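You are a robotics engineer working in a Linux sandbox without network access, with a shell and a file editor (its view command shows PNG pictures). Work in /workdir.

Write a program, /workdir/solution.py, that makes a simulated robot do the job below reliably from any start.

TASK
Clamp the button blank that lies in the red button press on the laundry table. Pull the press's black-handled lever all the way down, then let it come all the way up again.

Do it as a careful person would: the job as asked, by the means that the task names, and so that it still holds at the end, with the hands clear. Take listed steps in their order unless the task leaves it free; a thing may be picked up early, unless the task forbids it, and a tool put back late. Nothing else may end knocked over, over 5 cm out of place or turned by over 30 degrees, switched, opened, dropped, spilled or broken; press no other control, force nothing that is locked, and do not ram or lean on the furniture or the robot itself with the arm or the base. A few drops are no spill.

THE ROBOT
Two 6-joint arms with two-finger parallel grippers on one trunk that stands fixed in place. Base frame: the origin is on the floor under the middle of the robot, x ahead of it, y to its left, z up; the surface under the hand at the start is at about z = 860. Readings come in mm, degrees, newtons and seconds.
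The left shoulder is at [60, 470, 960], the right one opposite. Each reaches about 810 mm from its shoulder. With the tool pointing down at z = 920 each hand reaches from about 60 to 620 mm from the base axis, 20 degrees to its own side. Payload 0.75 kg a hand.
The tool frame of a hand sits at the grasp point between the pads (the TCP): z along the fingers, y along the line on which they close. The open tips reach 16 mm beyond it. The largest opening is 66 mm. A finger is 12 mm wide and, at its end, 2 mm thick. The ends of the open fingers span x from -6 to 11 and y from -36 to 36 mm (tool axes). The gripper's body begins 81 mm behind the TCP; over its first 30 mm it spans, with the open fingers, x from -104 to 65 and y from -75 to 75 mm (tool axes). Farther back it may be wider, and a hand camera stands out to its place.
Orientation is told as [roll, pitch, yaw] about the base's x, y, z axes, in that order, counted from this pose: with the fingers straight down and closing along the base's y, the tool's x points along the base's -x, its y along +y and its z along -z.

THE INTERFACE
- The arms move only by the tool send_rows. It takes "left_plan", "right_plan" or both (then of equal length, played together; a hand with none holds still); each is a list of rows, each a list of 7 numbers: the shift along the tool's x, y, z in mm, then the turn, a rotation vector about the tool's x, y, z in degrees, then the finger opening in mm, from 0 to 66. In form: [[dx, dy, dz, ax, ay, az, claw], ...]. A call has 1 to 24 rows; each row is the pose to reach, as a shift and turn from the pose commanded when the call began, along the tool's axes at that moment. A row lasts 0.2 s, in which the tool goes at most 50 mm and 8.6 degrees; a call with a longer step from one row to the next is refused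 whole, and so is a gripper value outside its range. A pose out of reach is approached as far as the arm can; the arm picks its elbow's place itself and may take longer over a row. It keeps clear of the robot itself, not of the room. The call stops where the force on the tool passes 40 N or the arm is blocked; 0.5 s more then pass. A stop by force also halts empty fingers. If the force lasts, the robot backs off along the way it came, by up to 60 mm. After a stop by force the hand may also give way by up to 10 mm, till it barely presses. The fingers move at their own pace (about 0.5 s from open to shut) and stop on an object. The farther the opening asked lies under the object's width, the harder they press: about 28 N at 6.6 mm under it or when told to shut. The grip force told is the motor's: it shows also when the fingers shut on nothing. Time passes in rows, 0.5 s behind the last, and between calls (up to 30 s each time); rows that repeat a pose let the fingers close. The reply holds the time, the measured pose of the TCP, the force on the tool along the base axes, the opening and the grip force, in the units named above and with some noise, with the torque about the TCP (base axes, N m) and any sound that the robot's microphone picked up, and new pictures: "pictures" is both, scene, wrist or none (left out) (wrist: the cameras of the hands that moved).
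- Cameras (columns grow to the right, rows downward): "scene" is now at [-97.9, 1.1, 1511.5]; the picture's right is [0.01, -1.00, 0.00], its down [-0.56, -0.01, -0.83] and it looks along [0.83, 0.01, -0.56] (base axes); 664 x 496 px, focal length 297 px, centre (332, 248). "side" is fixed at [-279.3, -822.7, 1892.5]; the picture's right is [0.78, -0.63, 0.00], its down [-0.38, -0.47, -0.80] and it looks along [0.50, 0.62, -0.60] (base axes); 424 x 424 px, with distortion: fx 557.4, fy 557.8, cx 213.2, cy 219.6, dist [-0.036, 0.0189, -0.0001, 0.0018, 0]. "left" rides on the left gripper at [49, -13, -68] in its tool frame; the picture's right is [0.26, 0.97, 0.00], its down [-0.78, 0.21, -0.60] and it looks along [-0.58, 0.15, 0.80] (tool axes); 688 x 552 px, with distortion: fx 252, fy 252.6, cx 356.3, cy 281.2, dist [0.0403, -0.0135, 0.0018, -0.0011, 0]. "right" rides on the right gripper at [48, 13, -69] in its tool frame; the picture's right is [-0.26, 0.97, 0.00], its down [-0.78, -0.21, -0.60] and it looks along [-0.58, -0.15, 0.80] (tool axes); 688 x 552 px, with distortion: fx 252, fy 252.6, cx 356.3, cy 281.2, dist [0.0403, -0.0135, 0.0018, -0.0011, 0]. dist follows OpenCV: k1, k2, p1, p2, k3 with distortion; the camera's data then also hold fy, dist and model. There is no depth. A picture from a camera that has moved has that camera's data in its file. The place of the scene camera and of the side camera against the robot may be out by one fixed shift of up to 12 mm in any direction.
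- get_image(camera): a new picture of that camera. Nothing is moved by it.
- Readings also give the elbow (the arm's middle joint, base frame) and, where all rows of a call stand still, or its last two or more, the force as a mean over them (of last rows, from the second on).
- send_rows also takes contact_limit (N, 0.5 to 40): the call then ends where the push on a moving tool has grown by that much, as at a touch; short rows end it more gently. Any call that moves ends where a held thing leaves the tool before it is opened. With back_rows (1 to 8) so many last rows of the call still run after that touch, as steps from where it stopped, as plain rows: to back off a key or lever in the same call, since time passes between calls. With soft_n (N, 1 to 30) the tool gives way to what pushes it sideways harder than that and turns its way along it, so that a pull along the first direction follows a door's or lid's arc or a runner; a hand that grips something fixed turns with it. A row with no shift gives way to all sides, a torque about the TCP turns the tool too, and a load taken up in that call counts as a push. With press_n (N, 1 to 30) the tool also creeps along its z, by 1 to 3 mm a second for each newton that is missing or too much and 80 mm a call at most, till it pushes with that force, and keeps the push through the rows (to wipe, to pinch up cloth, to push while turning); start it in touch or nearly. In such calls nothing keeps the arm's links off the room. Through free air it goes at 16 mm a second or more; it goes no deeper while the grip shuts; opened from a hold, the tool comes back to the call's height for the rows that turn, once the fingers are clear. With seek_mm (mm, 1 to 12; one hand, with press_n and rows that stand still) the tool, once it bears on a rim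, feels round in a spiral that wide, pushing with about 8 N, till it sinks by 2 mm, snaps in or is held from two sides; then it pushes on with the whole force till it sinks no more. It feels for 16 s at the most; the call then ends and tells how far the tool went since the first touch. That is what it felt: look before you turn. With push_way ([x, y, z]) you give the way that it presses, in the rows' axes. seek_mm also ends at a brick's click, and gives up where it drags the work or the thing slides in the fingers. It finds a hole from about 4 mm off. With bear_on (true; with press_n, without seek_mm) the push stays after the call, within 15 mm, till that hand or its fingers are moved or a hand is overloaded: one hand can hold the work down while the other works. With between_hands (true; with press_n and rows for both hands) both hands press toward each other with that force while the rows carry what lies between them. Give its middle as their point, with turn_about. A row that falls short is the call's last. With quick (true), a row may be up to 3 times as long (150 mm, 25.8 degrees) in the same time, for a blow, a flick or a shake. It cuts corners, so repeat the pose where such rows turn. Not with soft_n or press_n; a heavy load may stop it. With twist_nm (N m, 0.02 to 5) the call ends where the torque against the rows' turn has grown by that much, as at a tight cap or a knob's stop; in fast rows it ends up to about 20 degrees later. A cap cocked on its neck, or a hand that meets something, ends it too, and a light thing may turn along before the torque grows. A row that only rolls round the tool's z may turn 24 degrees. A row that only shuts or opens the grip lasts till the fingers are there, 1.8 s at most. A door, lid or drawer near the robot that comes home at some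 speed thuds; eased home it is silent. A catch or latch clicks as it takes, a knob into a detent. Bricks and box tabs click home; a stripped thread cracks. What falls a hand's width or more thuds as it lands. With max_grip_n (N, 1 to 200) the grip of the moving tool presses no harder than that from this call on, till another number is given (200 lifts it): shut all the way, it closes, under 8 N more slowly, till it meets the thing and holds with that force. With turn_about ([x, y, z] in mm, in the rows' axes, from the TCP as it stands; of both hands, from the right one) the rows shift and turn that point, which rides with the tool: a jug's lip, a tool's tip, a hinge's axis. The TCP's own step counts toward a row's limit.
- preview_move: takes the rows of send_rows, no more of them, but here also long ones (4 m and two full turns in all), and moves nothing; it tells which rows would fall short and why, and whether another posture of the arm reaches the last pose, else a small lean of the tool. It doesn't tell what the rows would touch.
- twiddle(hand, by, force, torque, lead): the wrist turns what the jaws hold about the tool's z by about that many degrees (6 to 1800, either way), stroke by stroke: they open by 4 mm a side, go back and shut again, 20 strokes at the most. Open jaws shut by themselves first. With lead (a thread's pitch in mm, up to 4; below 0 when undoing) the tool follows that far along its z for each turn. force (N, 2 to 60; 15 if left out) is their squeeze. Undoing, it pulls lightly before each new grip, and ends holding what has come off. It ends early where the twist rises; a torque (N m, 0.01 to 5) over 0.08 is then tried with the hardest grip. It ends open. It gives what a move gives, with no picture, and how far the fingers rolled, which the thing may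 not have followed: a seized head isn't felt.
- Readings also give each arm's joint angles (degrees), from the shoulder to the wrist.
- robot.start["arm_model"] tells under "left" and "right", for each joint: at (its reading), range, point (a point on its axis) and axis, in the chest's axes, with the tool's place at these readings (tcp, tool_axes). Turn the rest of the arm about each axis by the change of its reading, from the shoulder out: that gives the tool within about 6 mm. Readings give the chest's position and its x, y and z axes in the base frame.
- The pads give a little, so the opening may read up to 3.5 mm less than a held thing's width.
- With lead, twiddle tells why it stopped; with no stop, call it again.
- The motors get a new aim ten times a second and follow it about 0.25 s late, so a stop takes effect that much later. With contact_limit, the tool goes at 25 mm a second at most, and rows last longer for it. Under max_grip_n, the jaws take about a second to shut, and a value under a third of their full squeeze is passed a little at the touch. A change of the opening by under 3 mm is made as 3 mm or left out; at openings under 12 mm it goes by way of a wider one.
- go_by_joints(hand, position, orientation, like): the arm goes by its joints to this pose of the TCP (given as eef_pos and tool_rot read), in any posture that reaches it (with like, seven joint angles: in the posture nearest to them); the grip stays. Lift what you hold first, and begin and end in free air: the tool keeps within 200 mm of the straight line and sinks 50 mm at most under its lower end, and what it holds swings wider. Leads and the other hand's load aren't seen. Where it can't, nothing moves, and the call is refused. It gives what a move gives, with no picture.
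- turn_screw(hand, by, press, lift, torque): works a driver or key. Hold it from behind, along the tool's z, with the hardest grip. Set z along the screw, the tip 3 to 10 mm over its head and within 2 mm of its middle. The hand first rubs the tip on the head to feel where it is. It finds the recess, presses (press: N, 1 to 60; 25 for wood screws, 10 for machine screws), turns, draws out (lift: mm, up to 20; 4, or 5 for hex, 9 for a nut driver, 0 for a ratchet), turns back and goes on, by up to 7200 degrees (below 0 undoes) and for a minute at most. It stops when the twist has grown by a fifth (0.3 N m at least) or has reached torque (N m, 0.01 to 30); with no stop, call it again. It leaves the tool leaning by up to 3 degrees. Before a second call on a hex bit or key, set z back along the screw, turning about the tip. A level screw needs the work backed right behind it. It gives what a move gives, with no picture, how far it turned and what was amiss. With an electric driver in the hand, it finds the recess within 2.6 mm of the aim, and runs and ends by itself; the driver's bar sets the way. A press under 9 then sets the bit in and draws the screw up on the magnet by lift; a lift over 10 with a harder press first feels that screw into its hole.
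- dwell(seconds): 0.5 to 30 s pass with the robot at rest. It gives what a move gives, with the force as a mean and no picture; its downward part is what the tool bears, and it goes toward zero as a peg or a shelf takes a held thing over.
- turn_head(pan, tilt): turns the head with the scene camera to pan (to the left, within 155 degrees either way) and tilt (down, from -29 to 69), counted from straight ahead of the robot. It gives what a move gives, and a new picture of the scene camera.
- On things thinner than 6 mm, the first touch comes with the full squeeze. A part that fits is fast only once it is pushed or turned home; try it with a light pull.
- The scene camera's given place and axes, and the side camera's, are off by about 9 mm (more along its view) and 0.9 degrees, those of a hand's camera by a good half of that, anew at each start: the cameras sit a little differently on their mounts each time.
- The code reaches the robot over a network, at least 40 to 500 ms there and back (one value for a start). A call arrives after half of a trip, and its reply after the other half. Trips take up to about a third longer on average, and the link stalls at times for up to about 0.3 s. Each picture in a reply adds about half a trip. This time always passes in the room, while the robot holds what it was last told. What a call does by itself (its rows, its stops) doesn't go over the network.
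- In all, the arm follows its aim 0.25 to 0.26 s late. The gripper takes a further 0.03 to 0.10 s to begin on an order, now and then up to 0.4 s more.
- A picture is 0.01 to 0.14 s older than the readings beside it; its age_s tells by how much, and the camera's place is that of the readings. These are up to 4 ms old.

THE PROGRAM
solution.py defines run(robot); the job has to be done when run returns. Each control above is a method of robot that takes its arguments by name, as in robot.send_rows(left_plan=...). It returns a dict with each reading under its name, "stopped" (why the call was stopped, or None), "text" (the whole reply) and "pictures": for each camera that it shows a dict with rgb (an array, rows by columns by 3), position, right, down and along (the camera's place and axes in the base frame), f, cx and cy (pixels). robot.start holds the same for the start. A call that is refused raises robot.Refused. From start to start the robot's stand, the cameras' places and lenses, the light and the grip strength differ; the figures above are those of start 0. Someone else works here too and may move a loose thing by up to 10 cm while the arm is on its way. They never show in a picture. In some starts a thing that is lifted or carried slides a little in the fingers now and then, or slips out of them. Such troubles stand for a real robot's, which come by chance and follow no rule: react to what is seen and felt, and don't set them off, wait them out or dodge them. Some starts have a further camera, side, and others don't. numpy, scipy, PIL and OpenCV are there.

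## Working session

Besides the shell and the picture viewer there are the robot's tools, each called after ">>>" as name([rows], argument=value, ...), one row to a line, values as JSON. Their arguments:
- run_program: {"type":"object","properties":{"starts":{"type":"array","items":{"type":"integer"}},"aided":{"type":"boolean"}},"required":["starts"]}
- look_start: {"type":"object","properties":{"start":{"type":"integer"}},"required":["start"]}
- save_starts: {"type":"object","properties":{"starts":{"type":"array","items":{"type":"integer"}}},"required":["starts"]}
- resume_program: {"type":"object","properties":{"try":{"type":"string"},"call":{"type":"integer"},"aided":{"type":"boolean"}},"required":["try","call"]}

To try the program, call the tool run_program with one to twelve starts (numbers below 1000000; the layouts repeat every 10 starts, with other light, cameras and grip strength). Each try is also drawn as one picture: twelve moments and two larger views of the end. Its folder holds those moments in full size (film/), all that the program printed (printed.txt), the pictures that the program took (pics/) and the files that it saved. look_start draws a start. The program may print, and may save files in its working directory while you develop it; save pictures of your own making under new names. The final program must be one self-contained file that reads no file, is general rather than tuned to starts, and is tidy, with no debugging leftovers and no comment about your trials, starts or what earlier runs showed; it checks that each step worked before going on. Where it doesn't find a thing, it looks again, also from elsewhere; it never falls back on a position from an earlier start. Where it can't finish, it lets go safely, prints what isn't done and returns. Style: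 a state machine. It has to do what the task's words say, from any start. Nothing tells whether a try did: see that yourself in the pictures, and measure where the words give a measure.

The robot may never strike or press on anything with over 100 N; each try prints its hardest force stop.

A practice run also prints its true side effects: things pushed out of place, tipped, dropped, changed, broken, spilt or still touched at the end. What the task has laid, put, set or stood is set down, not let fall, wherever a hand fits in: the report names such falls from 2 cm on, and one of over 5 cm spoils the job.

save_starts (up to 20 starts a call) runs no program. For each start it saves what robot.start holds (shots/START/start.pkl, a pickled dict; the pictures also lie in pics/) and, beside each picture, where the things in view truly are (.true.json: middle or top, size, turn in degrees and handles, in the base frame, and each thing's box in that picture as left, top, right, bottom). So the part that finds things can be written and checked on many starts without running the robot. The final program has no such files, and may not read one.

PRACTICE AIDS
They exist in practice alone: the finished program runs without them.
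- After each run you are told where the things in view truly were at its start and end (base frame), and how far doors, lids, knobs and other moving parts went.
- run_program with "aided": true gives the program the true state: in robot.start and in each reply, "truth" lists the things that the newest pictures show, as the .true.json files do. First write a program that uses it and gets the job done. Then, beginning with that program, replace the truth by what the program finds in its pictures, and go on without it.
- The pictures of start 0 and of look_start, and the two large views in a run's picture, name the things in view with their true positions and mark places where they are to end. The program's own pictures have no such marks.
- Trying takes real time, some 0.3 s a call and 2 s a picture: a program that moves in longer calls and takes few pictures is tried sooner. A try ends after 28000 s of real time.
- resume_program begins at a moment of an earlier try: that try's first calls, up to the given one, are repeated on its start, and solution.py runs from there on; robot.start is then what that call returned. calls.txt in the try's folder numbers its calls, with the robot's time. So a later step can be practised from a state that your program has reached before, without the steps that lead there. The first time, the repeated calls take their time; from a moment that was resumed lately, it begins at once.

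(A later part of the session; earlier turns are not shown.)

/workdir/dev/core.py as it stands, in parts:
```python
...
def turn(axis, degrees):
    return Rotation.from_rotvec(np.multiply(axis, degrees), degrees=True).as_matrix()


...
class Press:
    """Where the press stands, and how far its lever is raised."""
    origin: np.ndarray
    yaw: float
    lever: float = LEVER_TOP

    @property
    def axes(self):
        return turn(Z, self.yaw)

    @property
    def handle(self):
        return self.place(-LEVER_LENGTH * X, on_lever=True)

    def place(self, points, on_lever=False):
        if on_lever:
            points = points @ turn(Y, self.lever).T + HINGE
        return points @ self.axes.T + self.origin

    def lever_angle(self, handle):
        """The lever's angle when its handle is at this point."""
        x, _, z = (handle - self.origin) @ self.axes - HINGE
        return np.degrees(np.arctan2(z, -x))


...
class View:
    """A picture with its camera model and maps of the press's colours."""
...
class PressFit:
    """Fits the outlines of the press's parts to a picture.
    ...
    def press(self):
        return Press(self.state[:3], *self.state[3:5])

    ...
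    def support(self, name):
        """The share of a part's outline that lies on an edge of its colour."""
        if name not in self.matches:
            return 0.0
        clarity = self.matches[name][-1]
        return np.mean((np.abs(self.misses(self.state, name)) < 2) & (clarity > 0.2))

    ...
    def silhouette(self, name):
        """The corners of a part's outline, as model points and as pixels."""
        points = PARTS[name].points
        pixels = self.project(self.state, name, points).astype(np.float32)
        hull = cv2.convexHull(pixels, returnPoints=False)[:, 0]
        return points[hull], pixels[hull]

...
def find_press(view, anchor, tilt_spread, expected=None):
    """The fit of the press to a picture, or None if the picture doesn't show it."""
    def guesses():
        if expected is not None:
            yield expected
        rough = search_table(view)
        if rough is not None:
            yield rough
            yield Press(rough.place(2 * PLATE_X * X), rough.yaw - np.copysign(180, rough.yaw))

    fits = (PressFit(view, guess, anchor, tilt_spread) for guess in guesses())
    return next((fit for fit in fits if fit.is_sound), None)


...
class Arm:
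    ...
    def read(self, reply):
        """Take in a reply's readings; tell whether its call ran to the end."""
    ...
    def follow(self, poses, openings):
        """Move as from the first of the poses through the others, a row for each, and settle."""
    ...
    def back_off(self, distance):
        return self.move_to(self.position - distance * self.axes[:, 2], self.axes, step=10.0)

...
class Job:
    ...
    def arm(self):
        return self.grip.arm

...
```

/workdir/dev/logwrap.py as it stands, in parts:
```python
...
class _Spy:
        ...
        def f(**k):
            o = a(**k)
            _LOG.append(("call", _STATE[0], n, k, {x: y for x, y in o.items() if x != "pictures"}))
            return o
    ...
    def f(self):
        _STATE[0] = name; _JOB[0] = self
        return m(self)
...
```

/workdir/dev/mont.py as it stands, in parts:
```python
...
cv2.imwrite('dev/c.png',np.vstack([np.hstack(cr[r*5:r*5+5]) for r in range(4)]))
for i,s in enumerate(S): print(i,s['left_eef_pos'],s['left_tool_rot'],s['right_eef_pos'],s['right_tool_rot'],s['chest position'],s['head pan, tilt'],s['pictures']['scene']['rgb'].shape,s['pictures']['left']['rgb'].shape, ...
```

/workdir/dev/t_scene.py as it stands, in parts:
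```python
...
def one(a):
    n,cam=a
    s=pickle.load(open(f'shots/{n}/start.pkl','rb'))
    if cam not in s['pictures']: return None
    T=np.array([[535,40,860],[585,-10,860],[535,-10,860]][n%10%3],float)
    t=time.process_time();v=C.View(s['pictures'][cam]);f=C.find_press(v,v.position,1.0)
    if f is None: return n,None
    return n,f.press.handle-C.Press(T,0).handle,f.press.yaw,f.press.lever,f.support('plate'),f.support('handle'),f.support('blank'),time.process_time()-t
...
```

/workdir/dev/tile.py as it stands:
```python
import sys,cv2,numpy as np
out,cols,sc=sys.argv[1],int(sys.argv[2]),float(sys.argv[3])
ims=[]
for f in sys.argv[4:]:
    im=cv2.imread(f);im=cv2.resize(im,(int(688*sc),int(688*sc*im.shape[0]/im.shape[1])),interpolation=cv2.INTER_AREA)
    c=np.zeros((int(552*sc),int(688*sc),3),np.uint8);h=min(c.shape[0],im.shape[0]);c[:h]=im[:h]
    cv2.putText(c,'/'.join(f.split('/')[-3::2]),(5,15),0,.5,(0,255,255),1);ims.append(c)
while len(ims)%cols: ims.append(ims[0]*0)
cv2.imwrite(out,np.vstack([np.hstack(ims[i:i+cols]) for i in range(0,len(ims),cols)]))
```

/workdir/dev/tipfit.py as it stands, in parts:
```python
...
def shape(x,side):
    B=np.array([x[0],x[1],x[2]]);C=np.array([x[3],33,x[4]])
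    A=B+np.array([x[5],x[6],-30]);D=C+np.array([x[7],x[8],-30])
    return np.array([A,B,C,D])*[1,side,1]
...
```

>>> run_program(starts=[21,22,23,24,25,26,27,28])

```text
start 21: the program ran to its end; ended at 57 s after 31 calls; force stops 0; side effects: none; picture: runs/011_start21/film.png
truly, at the start (base frame, mm): button press lever middle [519.0, -10.0, 1026.0], turned to -55.0 degrees (shut -55.0, open 0.0)
truly, at the end (base frame, mm): button press lever middle [514.0, -13.0, 1026.0], turned to -55.0 degrees (shut -55.0, open 0.0)
truly, parts that move: button press lever turns from -55 (shut) to 0 (open) degrees: -55 at the start, -55 to 0 on the way, -55 at the end; bobbin winder slider slides from 0 (shut) to 30 (open) mm: 0 at the start, 0 to 0 on the way, 0 at the end; sewing machine handwheel turns from 0 (shut) to 360 (open) degrees: 0 at the start, 0 to 0 on the way, 0 at the end
Done: the blank is clamped and the lever is all the way up again.

start 22: the program ran to its end; ended at 56 s after 31 calls; force stops 0; side effects: none; picture: runs/011_start22/film.png
truly, at the start (base frame, mm): button press lever middle [469.0, -10.0, 1026.0], turned to -55.0 degrees (shut -55.0, open 0.0); rolled sports sock pair middle [612.0, -547.0, 883.0]; peg arm middle [598.0, -397.0, 865.0], turned to -0.0 degrees (shut 0.0, open 14.0); clothes peg middle [606.0, -399.0, 865.0], turned -82.0 degrees; steel bobbin middle [620.0, 480.0, 869.0], turned -90.0 degrees; steel bobbin middle [620.0, 440.0, 869.0], turned -90.0 degrees
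truly, at the end (base frame, mm): button press lever middle [467.0, -11.0, 1026.0], turned to -55.0 degrees (shut -55.0, open 0.0); rolled sports sock pair middle [612.0, -547.0, 883.0]; peg arm middle [598.0, -397.0, 865.0], turned to -0.0 degrees (shut 0.0, open 14.0); clothes peg middle [606.0, -399.0, 865.0], turned -82.0 degrees; steel bobbin middle [620.0, 480.0, 869.0], turned -90.0 degrees; steel bobbin middle [620.0, 440.0, 869.0], turned -90.0 degrees; peg arm middle [638.0, -397.0, 865.0], turned to -0.0 degrees (shut 0.0, open 14.0)
truly, parts that move: button press lever turns from -55 (shut) to 0 (open) degrees: -55 at the start, -55 to 0 on the way, -55 at the end; peg arm turns from 0 (shut) to 14 (open) degrees: -0 at the start, -0 to -0 on the way, -0 at the end; bobbin winder slider slides from 0 (shut) to 30 (open) mm: 0 at the start, 0 to 0 on the way, 0 at the end; ultrasonic start button slides from 0 (shut) to 4 (open) mm: -0 at the start, -0 to -0 on the way, -0 at the end; sewing machine handwheel turns from 0 (shut) to 360 (open) degrees: 0 at the start, 0 to 0 on the way, 0 at the end; peg arm turns from 0 (shut) to 14 (open) degrees: -0 at the start, -0 to -0 on the way, -0 at the end; peg arm turns from 0 (shut) to 14 (open) degrees: -0 at the start, -0 to -0 on the way, -0 at the end
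Done: the blank is clamped and the lever is all the way up again.

start 23: the program ran to its end; ended at 52 s after 30 calls; force stops 0; side effects: none; picture: runs/011_start23/film.png
truly, at the start (base frame, mm): button press lever middle [469.0, 40.0, 1026.0], turned to -55.0 degrees (shut -55.0, open 0.0); rolled sports sock pair middle [612.0, -497.0, 883.0]; steel bobbin middle [620.0, 490.0, 869.0], turned -90.0 degrees; peg arm middle [598.0, -347.0, 865.0], turned to -0.0 degrees (shut 0.0, open 14.0); steel bobbin middle [620.0, 530.0, 869.0], turned -90.0 degrees; notions tray middle [620.0, 370.0, 880.0], turned -90.0 degrees; clothes peg middle [606.0, -349.0, 865.0], turned -82.0 degrees; coin middle [600.0, -620.0, 861.0], turned 90.0 degrees
truly, at the end (base frame, mm): button press lever middle [466.0, 42.0, 1026.0], turned to -55.0 degrees (shut -55.0, open 0.0); rolled sports sock pair middle [612.0, -497.0, 883.0]; steel bobbin middle [620.0, 490.0, 869.0], turned -90.0 degrees; steel bobbin middle [620.0, 530.0, 869.0], turned -90.0 degrees; notions tray middle [620.0, 370.0, 880.0], turned -90.0 degrees; peg arm middle [598.0, -347.0, 865.0], turned to -0.0 degrees (shut 0.0, open 14.0); clothes peg middle [606.0, -349.0, 865.0], turned -82.0 degrees; coin middle [600.0, -620.0, 861.0], turned 90.0 degrees
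truly, parts that move: button press lever turns from -55 (shut) to 0 (open) degrees: -55 at the start, -55 to 0 on the way, -55 at the end; peg arm turns from 0 (shut) to 14 (open) degrees: -0 at the start, -0 to -0 on the way, -0 at the end; bobbin winder slider slides from 0 (shut) to 30 (open) mm: 0 at the start, 0 to 0 on the way, 0 at the end; sewing machine handwheel turns from 0 (shut) to 360 (open) degrees: 0 at the start, 0 to 0 on the way, 0 at the end; ultrasonic start button slides from 0 (shut) to 4 (open) mm: -0 at the start, -0 to -0 on the way, -0 at the end
Done: the blank is clamped and the lever is all the way up again.

start 24: the program ran to its end; ended at 52 s after 31 calls; force stops 0; side effects: none; picture: runs/011_start24/film.png
truly, at the start (base frame, mm): button press lever middle [519.0, -10.0, 1026.0], turned to -55.0 degrees (shut -55.0, open 0.0)
truly, at the end (base frame, mm): button press lever middle [511.0, -10.0, 1026.0], turned to -55.0 degrees (shut -55.0, open 0.0)
truly, parts that move: button press lever turns from -55 (shut) to 0 (open) degrees: -55 at the start, -55 to 0 on the way, -55 at the end; bobbin winder slider slides from 0 (shut) to 30 (open) mm: 0 at the start, 0 to 0 on the way, 0 at the end; ultrasonic start button slides from 0 (shut) to 4 (open) mm: -0 at the start, -0 to -0 on the way, -0 at the end; sewing machine handwheel turns from 0 (shut) to 360 (open) degrees: 0 at the start, 0 to 0 on the way, 0 at the end
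Done: the blank is clamped and the lever is all the way up again.

start 25: the program ran to its end; ended at 53 s after 30 calls; force stops 0; side effects: none; picture: runs/011_start25/film.png
truly, at the start (base frame, mm): button press lever middle [469.0, -10.0, 1026.0], turned to -55.0 degrees (shut -55.0, open 0.0); rolled sports sock pair middle [612.0, -547.0, 883.0]; peg arm middle [598.0, -397.0, 865.0], turned to -0.0 degrees (shut 0.0, open 14.0); steel bobbin middle [620.0, 480.0, 869.0], turned -90.0 degrees; steel bobbin middle [620.0, 440.0, 869.0], turned -90.0 degrees; clothes peg middle [606.0, -399.0, 865.0], turned -82.0 degrees
truly, at the end (base frame, mm): button press lever middle [461.0, -9.0, 1026.0], turned to -55.0 degrees (shut -55.0, open 0.0); rolled sports sock pair middle [612.0, -547.0, 883.0]; peg arm middle [598.0, -397.0, 865.0], turned to -0.0 degrees (shut 0.0, open 14.0); clothes peg middle [606.0, -399.0, 865.0], turned -82.0 degrees; steel bobbin middle [620.0, 480.0, 869.0], turned -90.0 degrees; steel bobbin middle [620.0, 440.0, 869.0], turned -90.0 degrees; peg arm middle [638.0, -397.0, 865.0], turned to -0.0 degrees (shut 0.0, open 14.0)
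truly, parts that move: button press lever turns from -55 (shut) to 0 (open) degrees: -55 at the start, -55 to 0 on the way, -55 at the end; peg arm turns from 0 (shut) to 14 (open) degrees: -0 at the start, -0 to -0 on the way, -0 at the end; ultrasonic start button slides from 0 (shut) to 4 (open) mm: -0 at the start, -0 to -0 on the way, -0 at the end; sewing machine handwheel turns from 0 (shut) to 360 (open) degrees: 0 at the start, 0 to 0 on the way, 0 at the end; peg arm turns from 0 (shut) to 14 (open) degrees: -0 at the start, -0 to -0 on the way, -0 at the end; peg arm turns from 0 (shut) to 14 (open) degrees: -0 at the start, -0 to -0 on the way, -0 at the end
Done: the blank is clamped and the lever is all the way up again.

start 26: the program ran to its end; ended at 51 s after 30 calls; force stops 0; side effects: none; picture: runs/011_start26/film.png
truly, at the start (base frame, mm): button press lever middle [469.0, 40.0, 1026.0], turned to -55.0 degrees (shut -55.0, open 0.0); rolled sports sock pair middle [612.0, -497.0, 883.0]; steel bobbin middle [620.0, 490.0, 869.0], turned -90.0 degrees; steel bobbin middle [620.0, 530.0, 869.0], turned -90.0 degrees; peg arm middle [598.0, -347.0, 865.0], turned to -0.0 degrees (shut 0.0, open 14.0); notions tray middle [620.0, 370.0, 880.0], turned -90.0 degrees; clothes peg middle [606.0, -349.0, 865.0], turned -82.0 degrees; coin middle [600.0, -620.0, 861.0], turned 90.0 degrees
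truly, at the end (base frame, mm): button press lever middle [464.0, 42.0, 1026.0], turned to -55.0 degrees (shut -55.0, open 0.0); rolled sports sock pair middle [612.0, -497.0, 883.0]; steel bobbin middle [620.0, 490.0, 869.0], turned -90.0 degrees; steel bobbin middle [620.0, 530.0, 869.0], turned -90.0 degrees; notions tray middle [620.0, 370.0, 880.0], turned -90.0 degrees; peg arm middle [598.0, -347.0, 865.0], turned to -0.0 degrees (shut 0.0, open 14.0); clothes peg middle [606.0, -349.0, 865.0], turned -82.0 degrees; coin middle [600.0, -620.0, 861.0], turned 90.0 degrees
truly, parts that move: button press lever turns from -55 (shut) to 0 (open) degrees: -55 at the start, -55 to 0 on the way, -55 at the end; peg arm turns from 0 (shut) to 14 (open) degrees: -0 at the start, -0 to -0 on the way, -0 at the end; bobbin winder slider slides from 0 (shut) to 30 (open) mm: 0 at the start, 0 to 0 on the way, 0 at the end; ultrasonic start button slides from 0 (shut) to 4 (open) mm: -0 at the start, -0 to -0 on the way, -0 at the end; sewing machine handwheel turns from 0 (shut) to 360 (open) degrees: 0 at the start, 0 to 0 on the way, 0 at the end
Done: the blank is clamped and the lever is all the way up again.

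start 27: the program ran to its end; ended at 61 s after 31 calls; force stops 0; side effects: none; picture: runs/011_start27/film.png
truly, at the start (base frame, mm): button press lever middle [519.0, -10.0, 1026.0], turned to -55.0 degrees (shut -55.0, open 0.0)
truly, at the end (base frame, mm): button press lever middle [514.0, -11.0, 1026.0], turned to -55.0 degrees (shut -55.0, open 0.0)
truly, parts that move: button press lever turns from -55 (shut) to 0 (open) degrees: -55 at the start, -55 to 0 on the way, -55 at the end; bobbin winder slider slides from 0 (shut) to 30 (open) mm: 0 at the start, 0 to 0 on the way, 0 at the end; sewing machine handwheel turns from 0 (shut) to 360 (open) degrees: 0 at the start, 0 to 0 on the way, 0 at the end
Done: the blank is clamped and the lever is all the way up again.

start 28: the program ran to its end; ended at 53 s after 31 calls; force stops 0; side effects: none; picture: runs/011_start28/film.png
truly, at the start (base frame, mm): button press lever middle [469.0, -10.0, 1026.0], turned to -55.0 degrees (shut -55.0, open 0.0); rolled sports sock pair middle [612.0, -547.0, 883.0]; peg arm middle [598.0, -397.0, 865.0], turned to -0.0 degrees (shut 0.0, open 14.0); clothes peg middle [606.0, -399.0, 865.0], turned -82.0 degrees; steel bobbin middle [620.0, 480.0, 869.0], turned -90.0 degrees; steel bobbin middle [620.0, 440.0, 869.0], turned -90.0 degrees
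truly, at the end (base frame, mm): button press lever middle [464.0, -12.0, 1026.0], turned to -55.0 degrees (shut -55.0, open 0.0); rolled sports sock pair middle [612.0, -547.0, 883.0]; peg arm middle [598.0, -397.0, 865.0], turned to -0.0 degrees (shut 0.0, open 14.0); clothes peg middle [606.0, -399.0, 865.0], turned -82.0 degrees; steel bobbin middle [620.0, 480.0, 869.0], turned -90.0 degrees; steel bobbin middle [620.0, 440.0, 869.0], turned -90.0 degrees; peg arm middle [638.0, -397.0, 865.0], turned to -0.0 degrees (shut 0.0, open 14.0)
truly, parts that move: button press lever turns from -55 (shut) to 0 (open) degrees: -55 at the start, -55 to 0 on the way, -55 at the end; peg arm turns from 0 (shut) to 14 (open) degrees: -0 at the start, -0 to -0 on the way, -0 at the end; bobbin winder slider slides from 0 (shut) to 30 (open) mm: 0 at the start, 0 to 0 on the way, 0 at the end; ultrasonic start button slides from 0 (shut) to 4 (open) mm: -0 at the start, -0 to -0 on the way, -0 at the end; sewing machine handwheel turns from 0 (shut) to 360 (open) degrees: 0 at the start, 0 to 0 on the way, 0 at the end; peg arm turns from 0 (shut) to 14 (open) degrees: -0 at the start, -0 to -0 on the way, -0 at the end; peg arm turns from 0 (shut) to 14 (open) degrees: -0 at the start, -0 to -0 on the way, -0 at the end
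Done: the blank is clamped and the lever is all the way up again.
```

```bash
cd /workdir && python dev/sum.py 011; ls runs/011_start24/pics | grep png | tr '\n' ' '; python dev/tile.py dev/t.png 4 0.5 $(ls runs/011_start24/pics/*.png | grep -v 000_) $(ls runs/011_start23/pics/*.png | grep -v 000_)
```

```text
011_start21    r looks 4/4 sup 1.00 0.90 cert 0.99 F appr 28 pull 32 push 31 up 30 dip 6.5 tilt 1.5 aim -16.5 felt 0.6 travel [ 1.3  0.4 -0.   0. ] w 20.0-21.3 top 55.4 slid 7
011_start22    r looks 4/4 sup 1.00 0.88 cert 0.95 F appr 25 pull 27 push 29 up 28 dip 7.0 tilt 1.6 aim -16.5 felt -1.0 travel [1.7 0.5 0.  0. ] w 20.0-20.7 top 55.1 slid 4
011_start23    l looks 4/4 sup 0.96 0.97 cert 0.87 F appr 21 pull 27 push 32 up 21 dip 7.1 tilt 2.9 aim -15.0 felt 0.3 travel [1.8 0.6 0.1 0.1] w 20.2-21.4 top 55.2 slid 5
011_start24    r looks 4/4 sup 0.73 0.88 cert 1.00 F appr 23 pull 28 push 31 up 25 dip 6.6 tilt -2.6 aim -16.5 felt 0.0 travel [ 1.6  1.5  0.2 -0. ] w 20.0-20.3 top 53.6 slid 18
011_start25    r looks 4/4 sup 0.73 0.90 cert 0.96 F appr 17 pull 22 push 25 up 22 dip 8.3 tilt 2.1 aim -15.0 felt -2.8 travel [1.5 1.1 0.1 0. ] w 20.0-20.6 top 53.7 slid 10
011_start26    l looks 4/4 sup 1.00 0.85 cert 0.84 F appr 20 pull 28 push 30 up 22 dip 7.6 tilt 1.8 aim -15.0 felt -2.3 travel [1.6 1.5 0.1 0. ] w 20.1-21.1 top 55.8 slid 7
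011_start27    r looks 4/4 sup 1.00 0.93 cert 1.00 F appr 28 pull 29 push 28 up 29 dip 7.3 tilt -0.6 aim -16.5 felt -1.6 travel [1.6 1.2 0.  0. ] w 19.5-20.3 top 55.3 slid 6
011_start28    r looks 4/4 sup 1.00 0.87 cert 0.99 F appr 23 pull 27 push 26 up 26 dip 8.6 tilt 2.5 aim -16.5 felt -5.3 travel [1.5 1.5 0.  0.1] w 19.8-20.9 top 55.5 slid 6
000_left.png 000_right.png 000_scene.png 000_side.png 002_right.png 005_right.png 007_right.png 037_right.png 
```

View /workdir/dev/t.png

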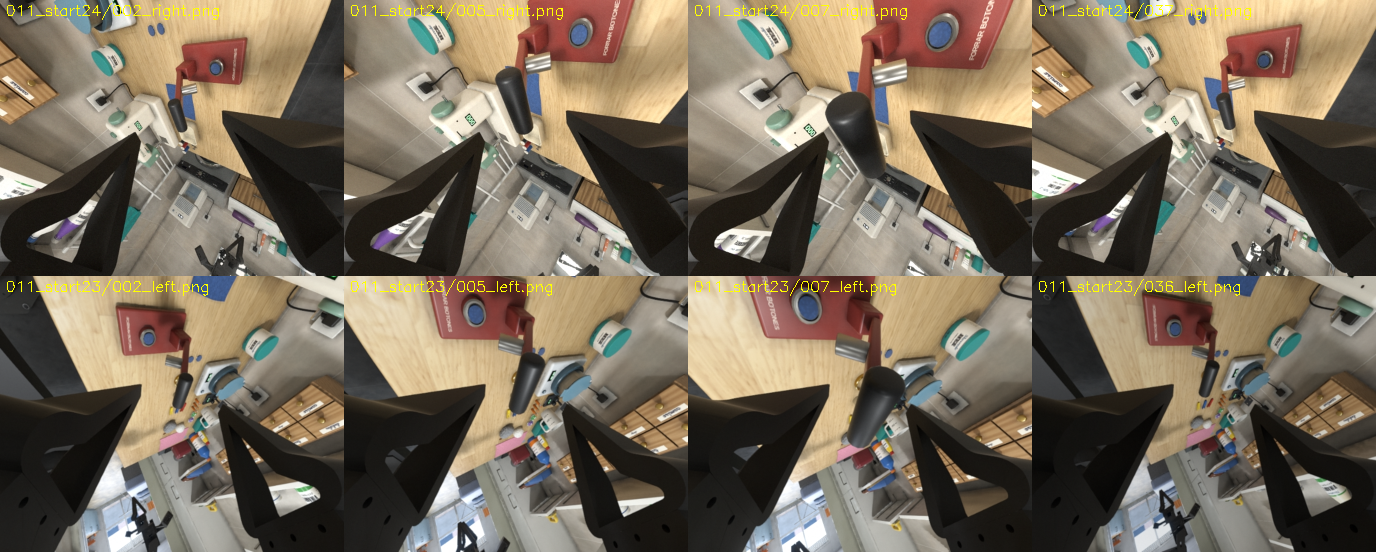

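```bash
cd /workdir && cat > dev/t_hand.py <<'E'
import sys,glob,json,pickle,time,numpy as np,cv2
sys.path.insert(0,'dev')
import core as C
from multiprocessing import Pool
np.set_printoptions(precision=1,suppress=True,linewidth=200)
def load(f):
    p=json.load(open(f[:-4]+'.json'));p['rgb']=cv2.cvtColor(cv2.imread(f),cv2.COLOR_BGR2RGB);return p
def data(pats):
    D=[]
    for run in [r for p in pats for r in sorted(glob.glob(f'runs/{p}*'))]:
        L=pickle.load(open(run+'/log.pkl','rb'));looks=[e for e in L if e[0]=='look']
        pics=[f for f in sorted(glob.glob(run+'/pics/*.png')) if '/000_' not in f and ('left' in f or 'right' in f)]
        if len(pics)!=len(looks): continue
        D+=[(f,e,i) for i,(f,e) in enumerate(zip(pics,looks)) if e[3] is not None]
    return D
def one(a):
    (f,e,i),seed,photo=a;rng=np.random.default_rng(seed)
    p=load(f);s,h,sup=e[3];pos,axes=e[6],e[7]
    if photo:
        im=p['rgb'].astype(np.float32)*rng.uniform(.55,1.5)*rng.uniform(.9,1.1,3)
        im=cv2.GaussianBlur(im,(0,0),rng.uniform(.3,1.2))+rng.normal(0,rng.uniform(0,6),im.shape)
        p['rgb']=np.clip(im,0,255).astype(np.uint8)
    v=C.View(p);v.position=v.position+axes@e[4]
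    far=np.linalg.norm(pos-h)>100
    d=rng.uniform(-1,1,2)*(30 if far else 6)
    T=C.turn(rng.normal(0,1,3)*(1,1,0),1.0)
    v.position=pos+T@(v.position-pos);v.axes=v.axes@T.T
    t=time.process_time()
    fit=C.find_press(v,pos,4.0,C.Press(s[:3]+(*d,0),s[3]+rng.normal(0,1.5),55.0))
    t=time.process_time()-t
    if fit is None: return f,far,None,t
    return f,far,(np.linalg.norm(fit.press.handle-h),fit.press.lever,fit.press.yaw-s[3],fit.support('plate'),fit.support('handle'),min(sup[:1])),t
if __name__=='__main__':
    D=data(sys.argv[1:])
    for photo in (0,1):
        with Pool(2) as p: R=p.map(one,[(d,k*7+photo,photo) for k,d in enumerate(D)])
        for far in (True,False):
            r=[x for x in R if x[1]==far];g=[x for x in r if x[2] is not None];A=np.array([x[2] for x in g])
            print('photo',photo,'far',far,'n',len(r),'none',[x[0][5:] for x in r if x[2] is None],'\n   err p50/p95/max',np.percentile(A[:,0],[50,95,100]),'lever',A[:,1].min().round(1),A[:,1].max().round(1),'yaw',np.abs(A[:,2]).max().round(1),'plate<.9:',(A[:,3]<.9).sum(),'min sup',A[:,3:5].min(0).round(2).tolist(),'t %.1f'%max(x[3] for x in r))
            for x in g:
                if x[2][0]>6: print('     ',x[0][5:],np.round(x[2],2).tolist())
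E
OMP_NUM_THREADS=1 python dev/t_hand.py 008 009 010 011
```

```text
photo 0 far True n 42 none [] 
   err p50/p95/max [ 0.6 11.7 12.4] lever 53.3 55.9 yaw 0.5 plate<.9: 7 min sup [0.62, 0.98] t 1.0
      009_start15/pics/002_right.png [10.78, 53.28, -0.52, 0.74, 1.0, 1.0]
      009_start15/pics/038_right.png [11.0, 55.43, 0.37, 1.0, 1.0, 0.64]
      009_start17/pics/074_right.png [11.72, 53.67, -0.52, 0.64, 1.0, 1.0]
      010_start15/pics/037_right.png [11.26, 55.4, 0.29, 1.0, 1.0, 0.73]
      011_start24/pics/037_right.png [12.4, 54.96, 0.43, 1.0, 1.0, 0.73]
      011_start25/pics/002_right.png [9.88, 55.12, 0.29, 1.0, 1.0, 0.73]
      011_start25/pics/036_right.png [11.62, 55.27, 0.46, 1.0, 1.0, 0.76]
      011_start27/pics/040_right.png [12.03, 53.64, -0.42, 0.72, 1.0, 1.0]
photo 0 far False n 44 none [] 
   err p50/p95/max [0.  0.5 5.7] lever 53.8 55.8 yaw 0.7 plate<.9: 6 min sup [0.65, 0.83] t 0.2
photo 1 far True n 42 none [] 
   err p50/p95/max [ 1.3 11.8 13.3] lever 53.4 55.7 yaw 0.9 plate<.9: 4 min sup [0.6, 0.98] t 1.0
      009_start15/pics/002_right.png [10.22, 53.39, -0.93, 0.79, 1.0, 1.0]
      009_start15/pics/038_right.png [11.1, 55.24, 0.34, 0.6, 1.0, 0.64]
      010_start15/pics/002_right.png [11.68, 53.56, -0.28, 0.68, 1.0, 1.0]
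      010_start15/pics/037_right.png [13.32, 55.23, 0.91, 0.96, 1.0, 0.73]
      011_start24/pics/037_right.png [11.94, 55.28, 0.52, 1.0, 1.0, 0.73]
      011_start25/pics/002_right.png [9.67, 55.11, 0.37, 1.0, 1.0, 0.73]
      011_start25/pics/036_right.png [11.82, 55.09, 0.36, 1.0, 1.0, 0.76]
photo 1 far False n 44 none [] 
   err p50/p95/max [0.5 1.4 5.5] lever 54.2 55.9 yaw 0.6 plate<.9: 3 min sup [0.66, 0.83] t 1.0
```

```bash
cd /workdir && cat > dev/t_draw.py <<'E'
import sys,numpy as np,cv2
sys.path.insert(0,'dev')
import core as C, t_hand as H
def draw(p,fit,size=560):
    sh={n:fit.silhouette(n)[1] for n in C.PARTS};a=np.vstack(list(sh.values()));c=(a.min(0)+a.max(0))/2;k=size/((a.max(0)-a.min(0)).max()*1.2)
    M=np.array([[k,0,size/2-k*c[0]],[0,k,size/2-k*c[1]]],float)
    im=cv2.warpAffine(cv2.cvtColor(p['rgb'],cv2.COLOR_RGB2BGR),M,(size,size),flags=cv2.INTER_CUBIC)
    for s in sh.values(): cv2.polylines(im,[((s*k+M[:,2])*16).astype(np.int32)],True,(0,255,0),1,cv2.LINE_AA,4)
    for n,(pts,out,found,cl) in fit.matches.items():
        for q,w in zip(found,cl): cv2.circle(im,tuple((q*k+M[:,2]).astype(int)),2,(0,255,255) if w>.2 else (255,0,0),-1)
    return im
if __name__=='__main__':
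    D=H.data(['011_start24']);ims=[]
    f,e,i=D[3];prev=D[2][1][3][0];p=H.load(f);v=C.View(p);v.position=v.position+e[7]@e[4]
    orig=C.PressFit.improve
    def imp(s,*a):
        orig(s,*a);print(a[0],s.state,[round(s.support(n),2) for n in ('plate','blank','handle')]);ims.append(draw(p,s,420))
    C.PressFit.improve=imp
    C.PressFit(v,C.Press(prev[:3],*prev[3:5]),e[6],4.0)
    ims=[ims[j] for j in (0,2,3,-1)]
    cv2.imwrite('dev/t.png',np.hstack(ims))
E
python dev/t_draw.py
```

```text
('plate', 'blank') [591.4  -1.5 859.2   3.3  55.2   1.2  -1. ] [np.float64(0.73), np.float64(0.0), 0.0]
('plate', 'blank') [595.1   2.9 858.4   4.2  55.2   1.4  -1.7] [np.float64(0.79), np.float64(0.0), 0.0]
('plate', 'blank') [593.3   3.  858.3   4.1  55.2   1.5  -1.4] [np.float64(0.77), np.float64(0.0), 0.0]
('plate', 'blank', 'handle') [573.2  -8.9 854.    3.9  53.1  -0.3   2.1] [np.float64(0.74), np.float64(0.0), np.float64(1.0)]
('plate', 'blank', 'post', 'bar', 'handle') [568.4 -13.1 854.3   4.4  53.6  -1.    3. ] [np.float64(0.61), np.float64(0.0), np.float64(1.0)]
('plate', 'blank', 'post', 'bar', 'handle') [568.4 -13.2 854.5   4.5  53.6  -1.    3. ] [np.float64(0.75), np.float64(0.0), np.float64(1.0)]
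('plate', 'blank', 'post', 'bar', 'handle') [568.5 -13.3 854.8   4.4  53.6  -1.    2.9] [np.float64(0.73), np.float64(0.0), np.float64(1.0)]
```

View /workdir/dev/t.png

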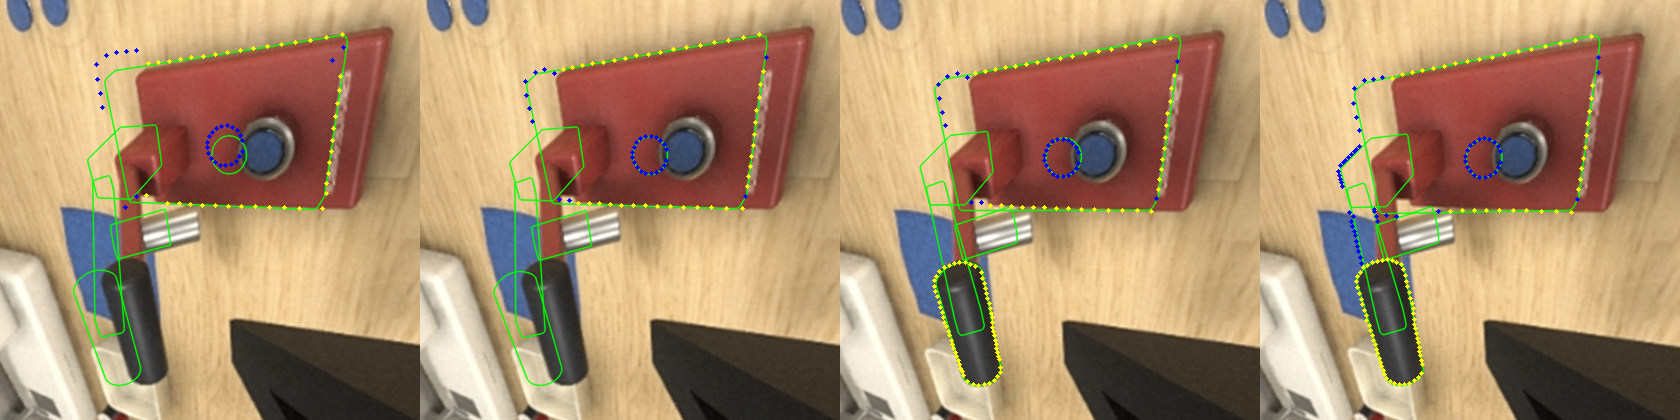

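```bash
cd /workdir && python - <<'E'
s=open('dev/core.py').read()
def rep(a,b):
    global s
    assert s.count(a)==1,a
    s=s.replace(a,b)
rep('''    @property
    def is_sound(self):
        return self.support("plate") > 0.6 and self.support("handle") > 0.6
''','''    def shows(self, *names):
        return all(self.support(name) > 0.6 for name in names)
''')
rep('''    fits = (PressFit(view, guess, anchor, tilt_spread) for guess in guesses())
    return next((fit for fit in fits if fit.is_sound), None)
''','''    without_blank = None
    for guess in guesses():
        fit = PressFit(view, guess, anchor, tilt_spread)
        if fit.shows("plate", "handle", "blank"):
            return fit
        if without_blank is None and fit.shows("plate", "handle"):
            without_blank = fit
    return without_blank
''')
open('dev/core.py','w').write(s)
E
OMP_NUM_THREADS=1 python dev/t_hand.py 008 009 010 011
```

```text
photo 0 far True n 42 none [] 
   err p50/p95/max [ 0.5 11.3 12.4] lever 54.7 55.9 yaw 0.5 plate<.9: 3 min sup [0.67, 0.98] t 1.0
      009_start15/pics/038_right.png [11.0, 55.43, 0.37, 1.0, 1.0, 0.64]
      010_start15/pics/037_right.png [11.26, 55.4, 0.29, 1.0, 1.0, 0.73]
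      011_start24/pics/037_right.png [12.4, 54.96, 0.43, 1.0, 1.0, 0.73]
      011_start25/pics/002_right.png [9.88, 55.12, 0.29, 1.0, 1.0, 0.73]
      011_start25/pics/036_right.png [11.62, 55.27, 0.46, 1.0, 1.0, 0.76]
photo 0 far False n 44 none [] 
   err p50/p95/max [0.  0.4 0.6] lever 54.8 55.8 yaw 0.3 plate<.9: 2 min sup [0.72, 0.83] t 0.9
photo 1 far True n 42 none [] 
   err p50/p95/max [ 1.3 11.8 13.3] lever 54.5 55.6 yaw 0.9 plate<.9: 1 min sup [0.6, 0.98] t 1.0
      009_start15/pics/038_right.png [11.1, 55.24, 0.34, 0.6, 1.0, 0.64]
      010_start15/pics/037_right.png [13.32, 55.23, 0.91, 0.96, 1.0, 0.73]
      011_start24/pics/037_right.png [11.94, 55.28, 0.52, 1.0, 1.0, 0.73]
      011_start25/pics/002_right.png [9.67, 55.11, 0.37, 1.0, 1.0, 0.73]
      011_start25/pics/036_right.png [11.82, 55.09, 0.36, 1.0, 1.0, 0.76]
photo 1 far False n 44 none [] 
   err p50/p95/max [0.4 1.3 1.9] lever 54.2 55.9 yaw 0.4 plate<.9: 1 min sup [0.89, 0.83] t 1.0
```

```bash
cd /workdir && python - <<'E'
import pickle
modes={1:'far_survey',4:'far_survey2',7:'moved_late',11:'slip',31:'no_scene',34:'miss',37:'refused',41:'not_up',44:'blind',10:'none'}
table={}
for n,m in modes.items():
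    s=pickle.load(open(f'shots/{n}/start.pkl','rb'));table[tuple(s['head pan, tilt'])]=m
assert len(table)==len(modes)
open('dev/faults.py','w').write('''

# ---- fault injection (practice only)
_MODES = %r
_run2 = run
def run(robot):
    key = min(_MODES, key=lambda k: np.abs(np.subtract(k, robot.start["head pan, tilt"])).sum())
    mode = _MODES[key]; print("MODE", mode); n = {}
    def first(k):
        n[k] = n.get(k, 0) + 1
        return n[k] == 1
    def patch(cls, name, f):
        old = getattr(cls, name)
        setattr(cls, name, lambda self, *a, **k: f(self, lambda: old(self, *a, **k), *a))
    if mode.startswith("far_survey"):
        def f(j, go):
            r = go()
            if first("s"): j.press.origin = j.press.origin + ((-70, 70, 0) if mode[-1] == "2" else (20, -95, 0))
            return r
        patch(Job, "survey", f)
    if mode == "moved_late":
        def f(j, go):
            if first("a"): j.press.origin = j.press.origin + (-50, 60, 0)
            return go()
        patch(Job, "approach", f)
    if mode == "slip":
        def f(s, go, *a):
            if s.aim < 30 and first("l"):
                p, R = s.arm.position, s.arm.axes
                s.arm.follow([(p - d * R[:, 2], R) for d in (0, 0, 10, 20, 30, 40)], 26)
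            return go()
        patch(Stroke, "lower", f)
    if mode in ("no_scene", "blind"):
        def f(v, go, pic):
            if mode == "blind" or pic["rgb"].shape[1] == 664: pic["rgb"] = pic["rgb"][..., [1, 1, 1]]
            return go()
        patch(View, "__init__", f)
    if mode == "miss":
        def f(j, go):
            if first("g"): j.arm.back_off(40)
            return go()
        patch(Job, "grasp", f)
    if mode == "refused":
        class R:
            def __getattr__(s, name):
                if name == "go_by_joints":
                    def g(**k): raise robot.Refused("test")
                    return g
                return getattr(robot, name)
        return _run2(R())
    if mode == "not_up":
        def f(j, go):
            r = go()
            if j.clamped and first("u"): j.press.lever = 49.0
            return r
        patch(Job, "look_from_hand", f)
    _run2(robot)
''' % table)
E
cat dev/core.py dev/logwrap.py dev/faults.py > solution.py; python -c "import solution"
```

```text
(no output)
```

>>> run_program(starts=[1,4,7,11,31,34,37,41,44,10], aided=true)

```text
start 1: the program ran to its end; ended at 60 s after 33 calls; force stops 0; side effects: none; picture: runs/012_start1/film.png
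truly, at the start (base frame, mm): button press lever middle [519.0, -10.0, 1026.0], turned to -55.0 degrees (shut -55.0, open 0.0)
truly, at the end (base frame, mm): button press lever middle [515.0, -12.0, 1026.0], turned to -55.0 degrees (shut -55.0, open 0.0)
truly, parts that move: button press lever turns from -55 (shut) to 0 (open) degrees: -55 at the start, -55 to 0 on the way, -55 at the end; peg arm turns from 0 (shut) to 14 (open) degrees: -0 at the start, -0 to -0 on the way, -0 at the end; ultrasonic start button slides from 0 (shut) to 4 (open) mm: -0 at the start, -0 to -0 on the way, -0 at the end; peg arm turns from 0 (shut) to 14 (open) degrees: -0 at the start, -0 to -0 on the way, -0 at the end; bobbin winder slider slides from 0 (shut) to 30 (open) mm: 0 at the start, 0 to 0 on the way, 0 at the end; sewing machine handwheel turns from 0 (shut) to 360 (open) degrees: 0 at the start, 0 to 0 on the way, 0 at the end
MODE far_survey
Setback: the press stands elsewhere than expected.
Done: the blank is clamped and the lever is all the way up again.

start 4: the program ran to its end; ended at 62 s after 34 calls; force stops 0; side effects: none; picture: runs/012_start4/film.png
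truly, at the start (base frame, mm): button press lever middle [519.0, -10.0, 1026.0], turned to -55.0 degrees (shut -55.0, open 0.0)
truly, at the end (base frame, mm): button press lever middle [513.0, -10.0, 1026.0], turned to -55.0 degrees (shut -55.0, open 0.0)
truly, parts that move: button press lever turns from -55 (shut) to 0 (open) degrees: -55 at the start, -55 to 0 on the way, -55 at the end; bobbin winder slider slides from 0 (shut) to 30 (open) mm: 0 at the start, 0 to 0 on the way, 0 at the end; sewing machine handwheel turns from 0 (shut) to 360 (open) degrees: 0 at the start, 0 to 0 on the way, 0 at the end
MODE far_survey2
Setback: the press stands elsewhere than expected.
Done: the blank is clamped and the lever is all the way up again.

start 7: the program ran to its end; ended at 67 s after 39 calls; force stops 0; side effects: none; picture: runs/012_start7/film.png
truly, at the start (base frame, mm): button press lever middle [519.0, -10.0, 1026.0], turned to -55.0 degrees (shut -55.0, open 0.0)
truly, at the end (base frame, mm): button press lever middle [513.0, -8.0, 1026.0], turned to -55.0 degrees (shut -55.0, open 0.0)
truly, parts that move: button press lever turns from -55 (shut) to 0 (open) degrees: -55 at the start, -55 to 0 on the way, -55 at the end; bobbin winder slider slides from 0 (shut) to 30 (open) mm: 0 at the start, 0 to 0 on the way, 0 at the end; sewing machine handwheel turns from 0 (shut) to 360 (open) degrees: 0 at the start, 0 to 0 on the way, 0 at the end; ultrasonic start button slides from 0 (shut) to 4 (open) mm: -0 at the start, -0 to -0 on the way, -0 at the end
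MODE moved_late
Setback: the press is no longer where it was.
Done: the blank is clamped and the lever is all the way up again.

start 11: the program ran to its end; ended at 62 s after 32 calls; force stops 0; side effects: none; picture: runs/012_start11/film.png
truly, at the start (base frame, mm): button press lever middle [519.0, -10.0, 1026.0], turned to -55.0 degrees (shut -55.0, open 0.0)
truly, at the end (base frame, mm): button press lever middle [508.0, -14.0, 1026.0], turned to -55.0 degrees (shut -55.0, open 0.0)
truly, parts that move: button press lever turns from -55 (shut) to 0 (open) degrees: -55 at the start, -55 to 0 on the way, -55 at the end; bobbin winder slider slides from 0 (shut) to 30 (open) mm: 0 at the start, 0 to 0 on the way, 0 at the end; sewing machine handwheel turns from 0 (shut) to 360 (open) degrees: 0 at the start, 0 to 0 on the way, 0 at the end
MODE slip
Done: the blank is clamped and the lever is all the way up again.

start 31: the program ran to its end; ended at 73 s after 38 calls; force stops 0; side effects: none; picture: runs/012_start31/film.png
truly, at the start (base frame, mm): button press lever middle [519.0, -10.0, 1026.0], turned to -55.0 degrees (shut -55.0, open 0.0)
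truly, at the end (base frame, mm): button press lever middle [514.0, -12.0, 1026.0], turned to -55.0 degrees (shut -55.0, open 0.0)
truly, parts that move: button press lever turns from -55 (shut) to 0 (open) degrees: -55 at the start, -55 to 0 on the way, -55 at the end; bobbin winder slider slides from 0 (shut) to 30 (open) mm: 0 at the start, 0 to 0 on the way, 0 at the end; ultrasonic start button slides from 0 (shut) to 4 (open) mm: -0 at the start, -0 to -0 on the way, -0 at the end; sewing machine handwheel turns from 0 (shut) to 360 (open) degrees: 0 at the start, 0 to 0 on the way, 0 at the end
MODE no_scene
Done: the blank is clamped and the lever is all the way up again.

start 34: the program ran to its end; ended at 71 s after 40 calls; force stops 0; side effects: none; picture: runs/012_start34/film.png
truly, at the start (base frame, mm): button press lever middle [519.0, -10.0, 1026.0], turned to -55.0 degrees (shut -55.0, open 0.0)
truly, at the end (base frame, mm): button press lever middle [512.0, -11.0, 1026.0], turned to -55.0 degrees (shut -55.0, open 0.0)
truly, parts that move: button press lever turns from -55 (shut) to 0 (open) degrees: -55 at the start, -55 to 0 on the way, -55 at the end; bobbin winder slider slides from 0 (shut) to 30 (open) mm: 0 at the start, 0 to 0 on the way, 0 at the end; ultrasonic start button slides from 0 (shut) to 4 (open) mm: -0 at the start, -0 to -0 on the way, -0 at the end; sewing machine handwheel turns from 0 (shut) to 360 (open) degrees: 0 at the start, 0 to 0 on the way, 0 at the end
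MODE miss
Setback: the fingers missed the handle.
Done: the blank is clamped and the lever is all the way up again.

start 37: the program ran to its end; ended at 59 s after 30 calls; force stops 0; side effects: none; picture: runs/012_start37/film.png
truly, at the start (base frame, mm): button press lever middle [519.0, -10.0, 1026.0], turned to -55.0 degrees (shut -55.0, open 0.0)
truly, at the end (base frame, mm): button press lever middle [516.0, -10.0, 1026.0], turned to -55.0 degrees (shut -55.0, open 0.0)
truly, parts that move: button press lever turns from -55 (shut) to 0 (open) degrees: -55 at the start, -55 to 0 on the way, -55 at the end; bobbin winder slider slides from 0 (shut) to 30 (open) mm: 0 at the start, 0 to 0 on the way, 0 at the end; ultrasonic start button slides from 0 (shut) to 4 (open) mm: -0 at the start, -0 to -0 on the way, -0 at the end; sewing machine handwheel turns from 0 (shut) to 360 (open) degrees: 0 at the start, 0 to 0 on the way, 0 at the end
MODE refused
Done: the blank is clamped and the lever is all the way up again.

start 41: the program ran to its end; ended at 72 s after 36 calls; force stops 0; side effects: none; picture: runs/012_start41/film.png
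truly, at the start (base frame, mm): button press lever middle [519.0, -10.0, 1026.0], turned to -55.0 degrees (shut -55.0, open 0.0)
truly, at the end (base frame, mm): button press lever middle [515.0, -12.0, 1026.0], turned to -55.0 degrees (shut -55.0, open 0.0)
truly, parts that move: button press lever turns from -55 (shut) to 0 (open) degrees: -55 at the start, -55 to 0 on the way, -55 at the end; bobbin winder slider slides from 0 (shut) to 30 (open) mm: 0 at the start, 0 to 0 on the way, 0 at the end; sewing machine handwheel turns from 0 (shut) to 360 (open) degrees: 0 at the start, 0 to 0 on the way, 0 at the end
MODE not_up
Setback: the lever has not come all the way up.
Setback: the press is no longer where it was.
Done: the blank is clamped and the lever is all the way up again.

start 44: the program ran to its end; ended at 105 s after 49 calls; force stops 0; side effects: press lever was not taken as far as it goes; picture: runs/012_start44/film.png
truly, at the start (base frame, mm): button press lever middle [519.0, -10.0, 1026.0], turned to -55.0 degrees (shut -55.0, open 0.0)
truly, at the end (base frame, mm): button press lever middle [519.0, -10.0, 1026.0], turned to -55.0 degrees (shut -55.0, open 0.0)
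truly, parts that move: button press lever turns from -55 (shut) to 0 (open) degrees: -55 at the start, -55 to -55 on the way, -55 at the end
MODE blind
Setback: the press is not in sight.
Setback: the press is not in sight.
Setback: the press is not in sight.
Setback: the press is not in sight.
Setback: the press is not in sight.
Setback: the press is not in sight.
Setback: the press is not in sight.
Not done: the lever was not pulled all the way down; the blank is not clamped.

start 10: the program ran to its end; ended at 52 s after 30 calls; force stops 0; side effects: none; picture: runs/012_start10/film.png
truly, at the start (base frame, mm): button press lever middle [469.0, 40.0, 1026.0], turned to -55.0 degrees (shut -55.0, open 0.0); button blank middle [450.0, 40.0, 892.0], turned 90.0 degrees; rolled sports sock pair middle [612.0, -497.0, 883.0]; peg arm middle [598.0, -347.0, 865.0], turned to -0.0 degrees (shut 0.0, open 14.0); button press middle [475.0, 40.0, 894.0], turned -90.0 degrees; clothes peg middle [606.0, -349.0, 865.0], turned -82.0 degrees; coin middle [600.0, -620.0, 861.0], turned 90.0 degrees
truly, at the end (base frame, mm): button press lever middle [465.0, 42.0, 1026.0], turned to -55.0 degrees (shut -55.0, open 0.0); rolled sports sock pair middle [612.0, -497.0, 883.0]; steel bobbin middle [620.0, 490.0, 869.0], turned -90.0 degrees; steel bobbin middle [620.0, 530.0, 869.0], turned -90.0 degrees; notions tray middle [620.0, 370.0, 880.0], turned -90.0 degrees; peg arm middle [598.0, -347.0, 865.0], turned to -0.0 degrees (shut 0.0, open 14.0); clothes peg middle [606.0, -349.0, 865.0], turned -82.0 degrees; coin middle [600.0, -620.0, 861.0], turned 90.0 degrees
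truly, parts that move: button press lever turns from -55 (shut) to 0 (open) degrees: -55 at the start, -55 to 0 on the way, -55 at the end; peg arm turns from 0 (shut) to 14 (open) degrees: -0 at the start, -0 to -0 on the way, -0 at the end; bobbin winder slider slides from 0 (shut) to 30 (open) mm: 0 at the start, 0 to 0 on the way, 0 at the end; sewing machine handwheel turns from 0 (shut) to 360 (open) degrees: 0 at the start, 0 to 0 on the way, 0 at the end; ultrasonic start button slides from 0 (shut) to 4 (open) mm: -0 at the start, -0 to -0 on the way, -0 at the end
MODE none
Done: the blank is clamped and the lever is all the way up again.
```

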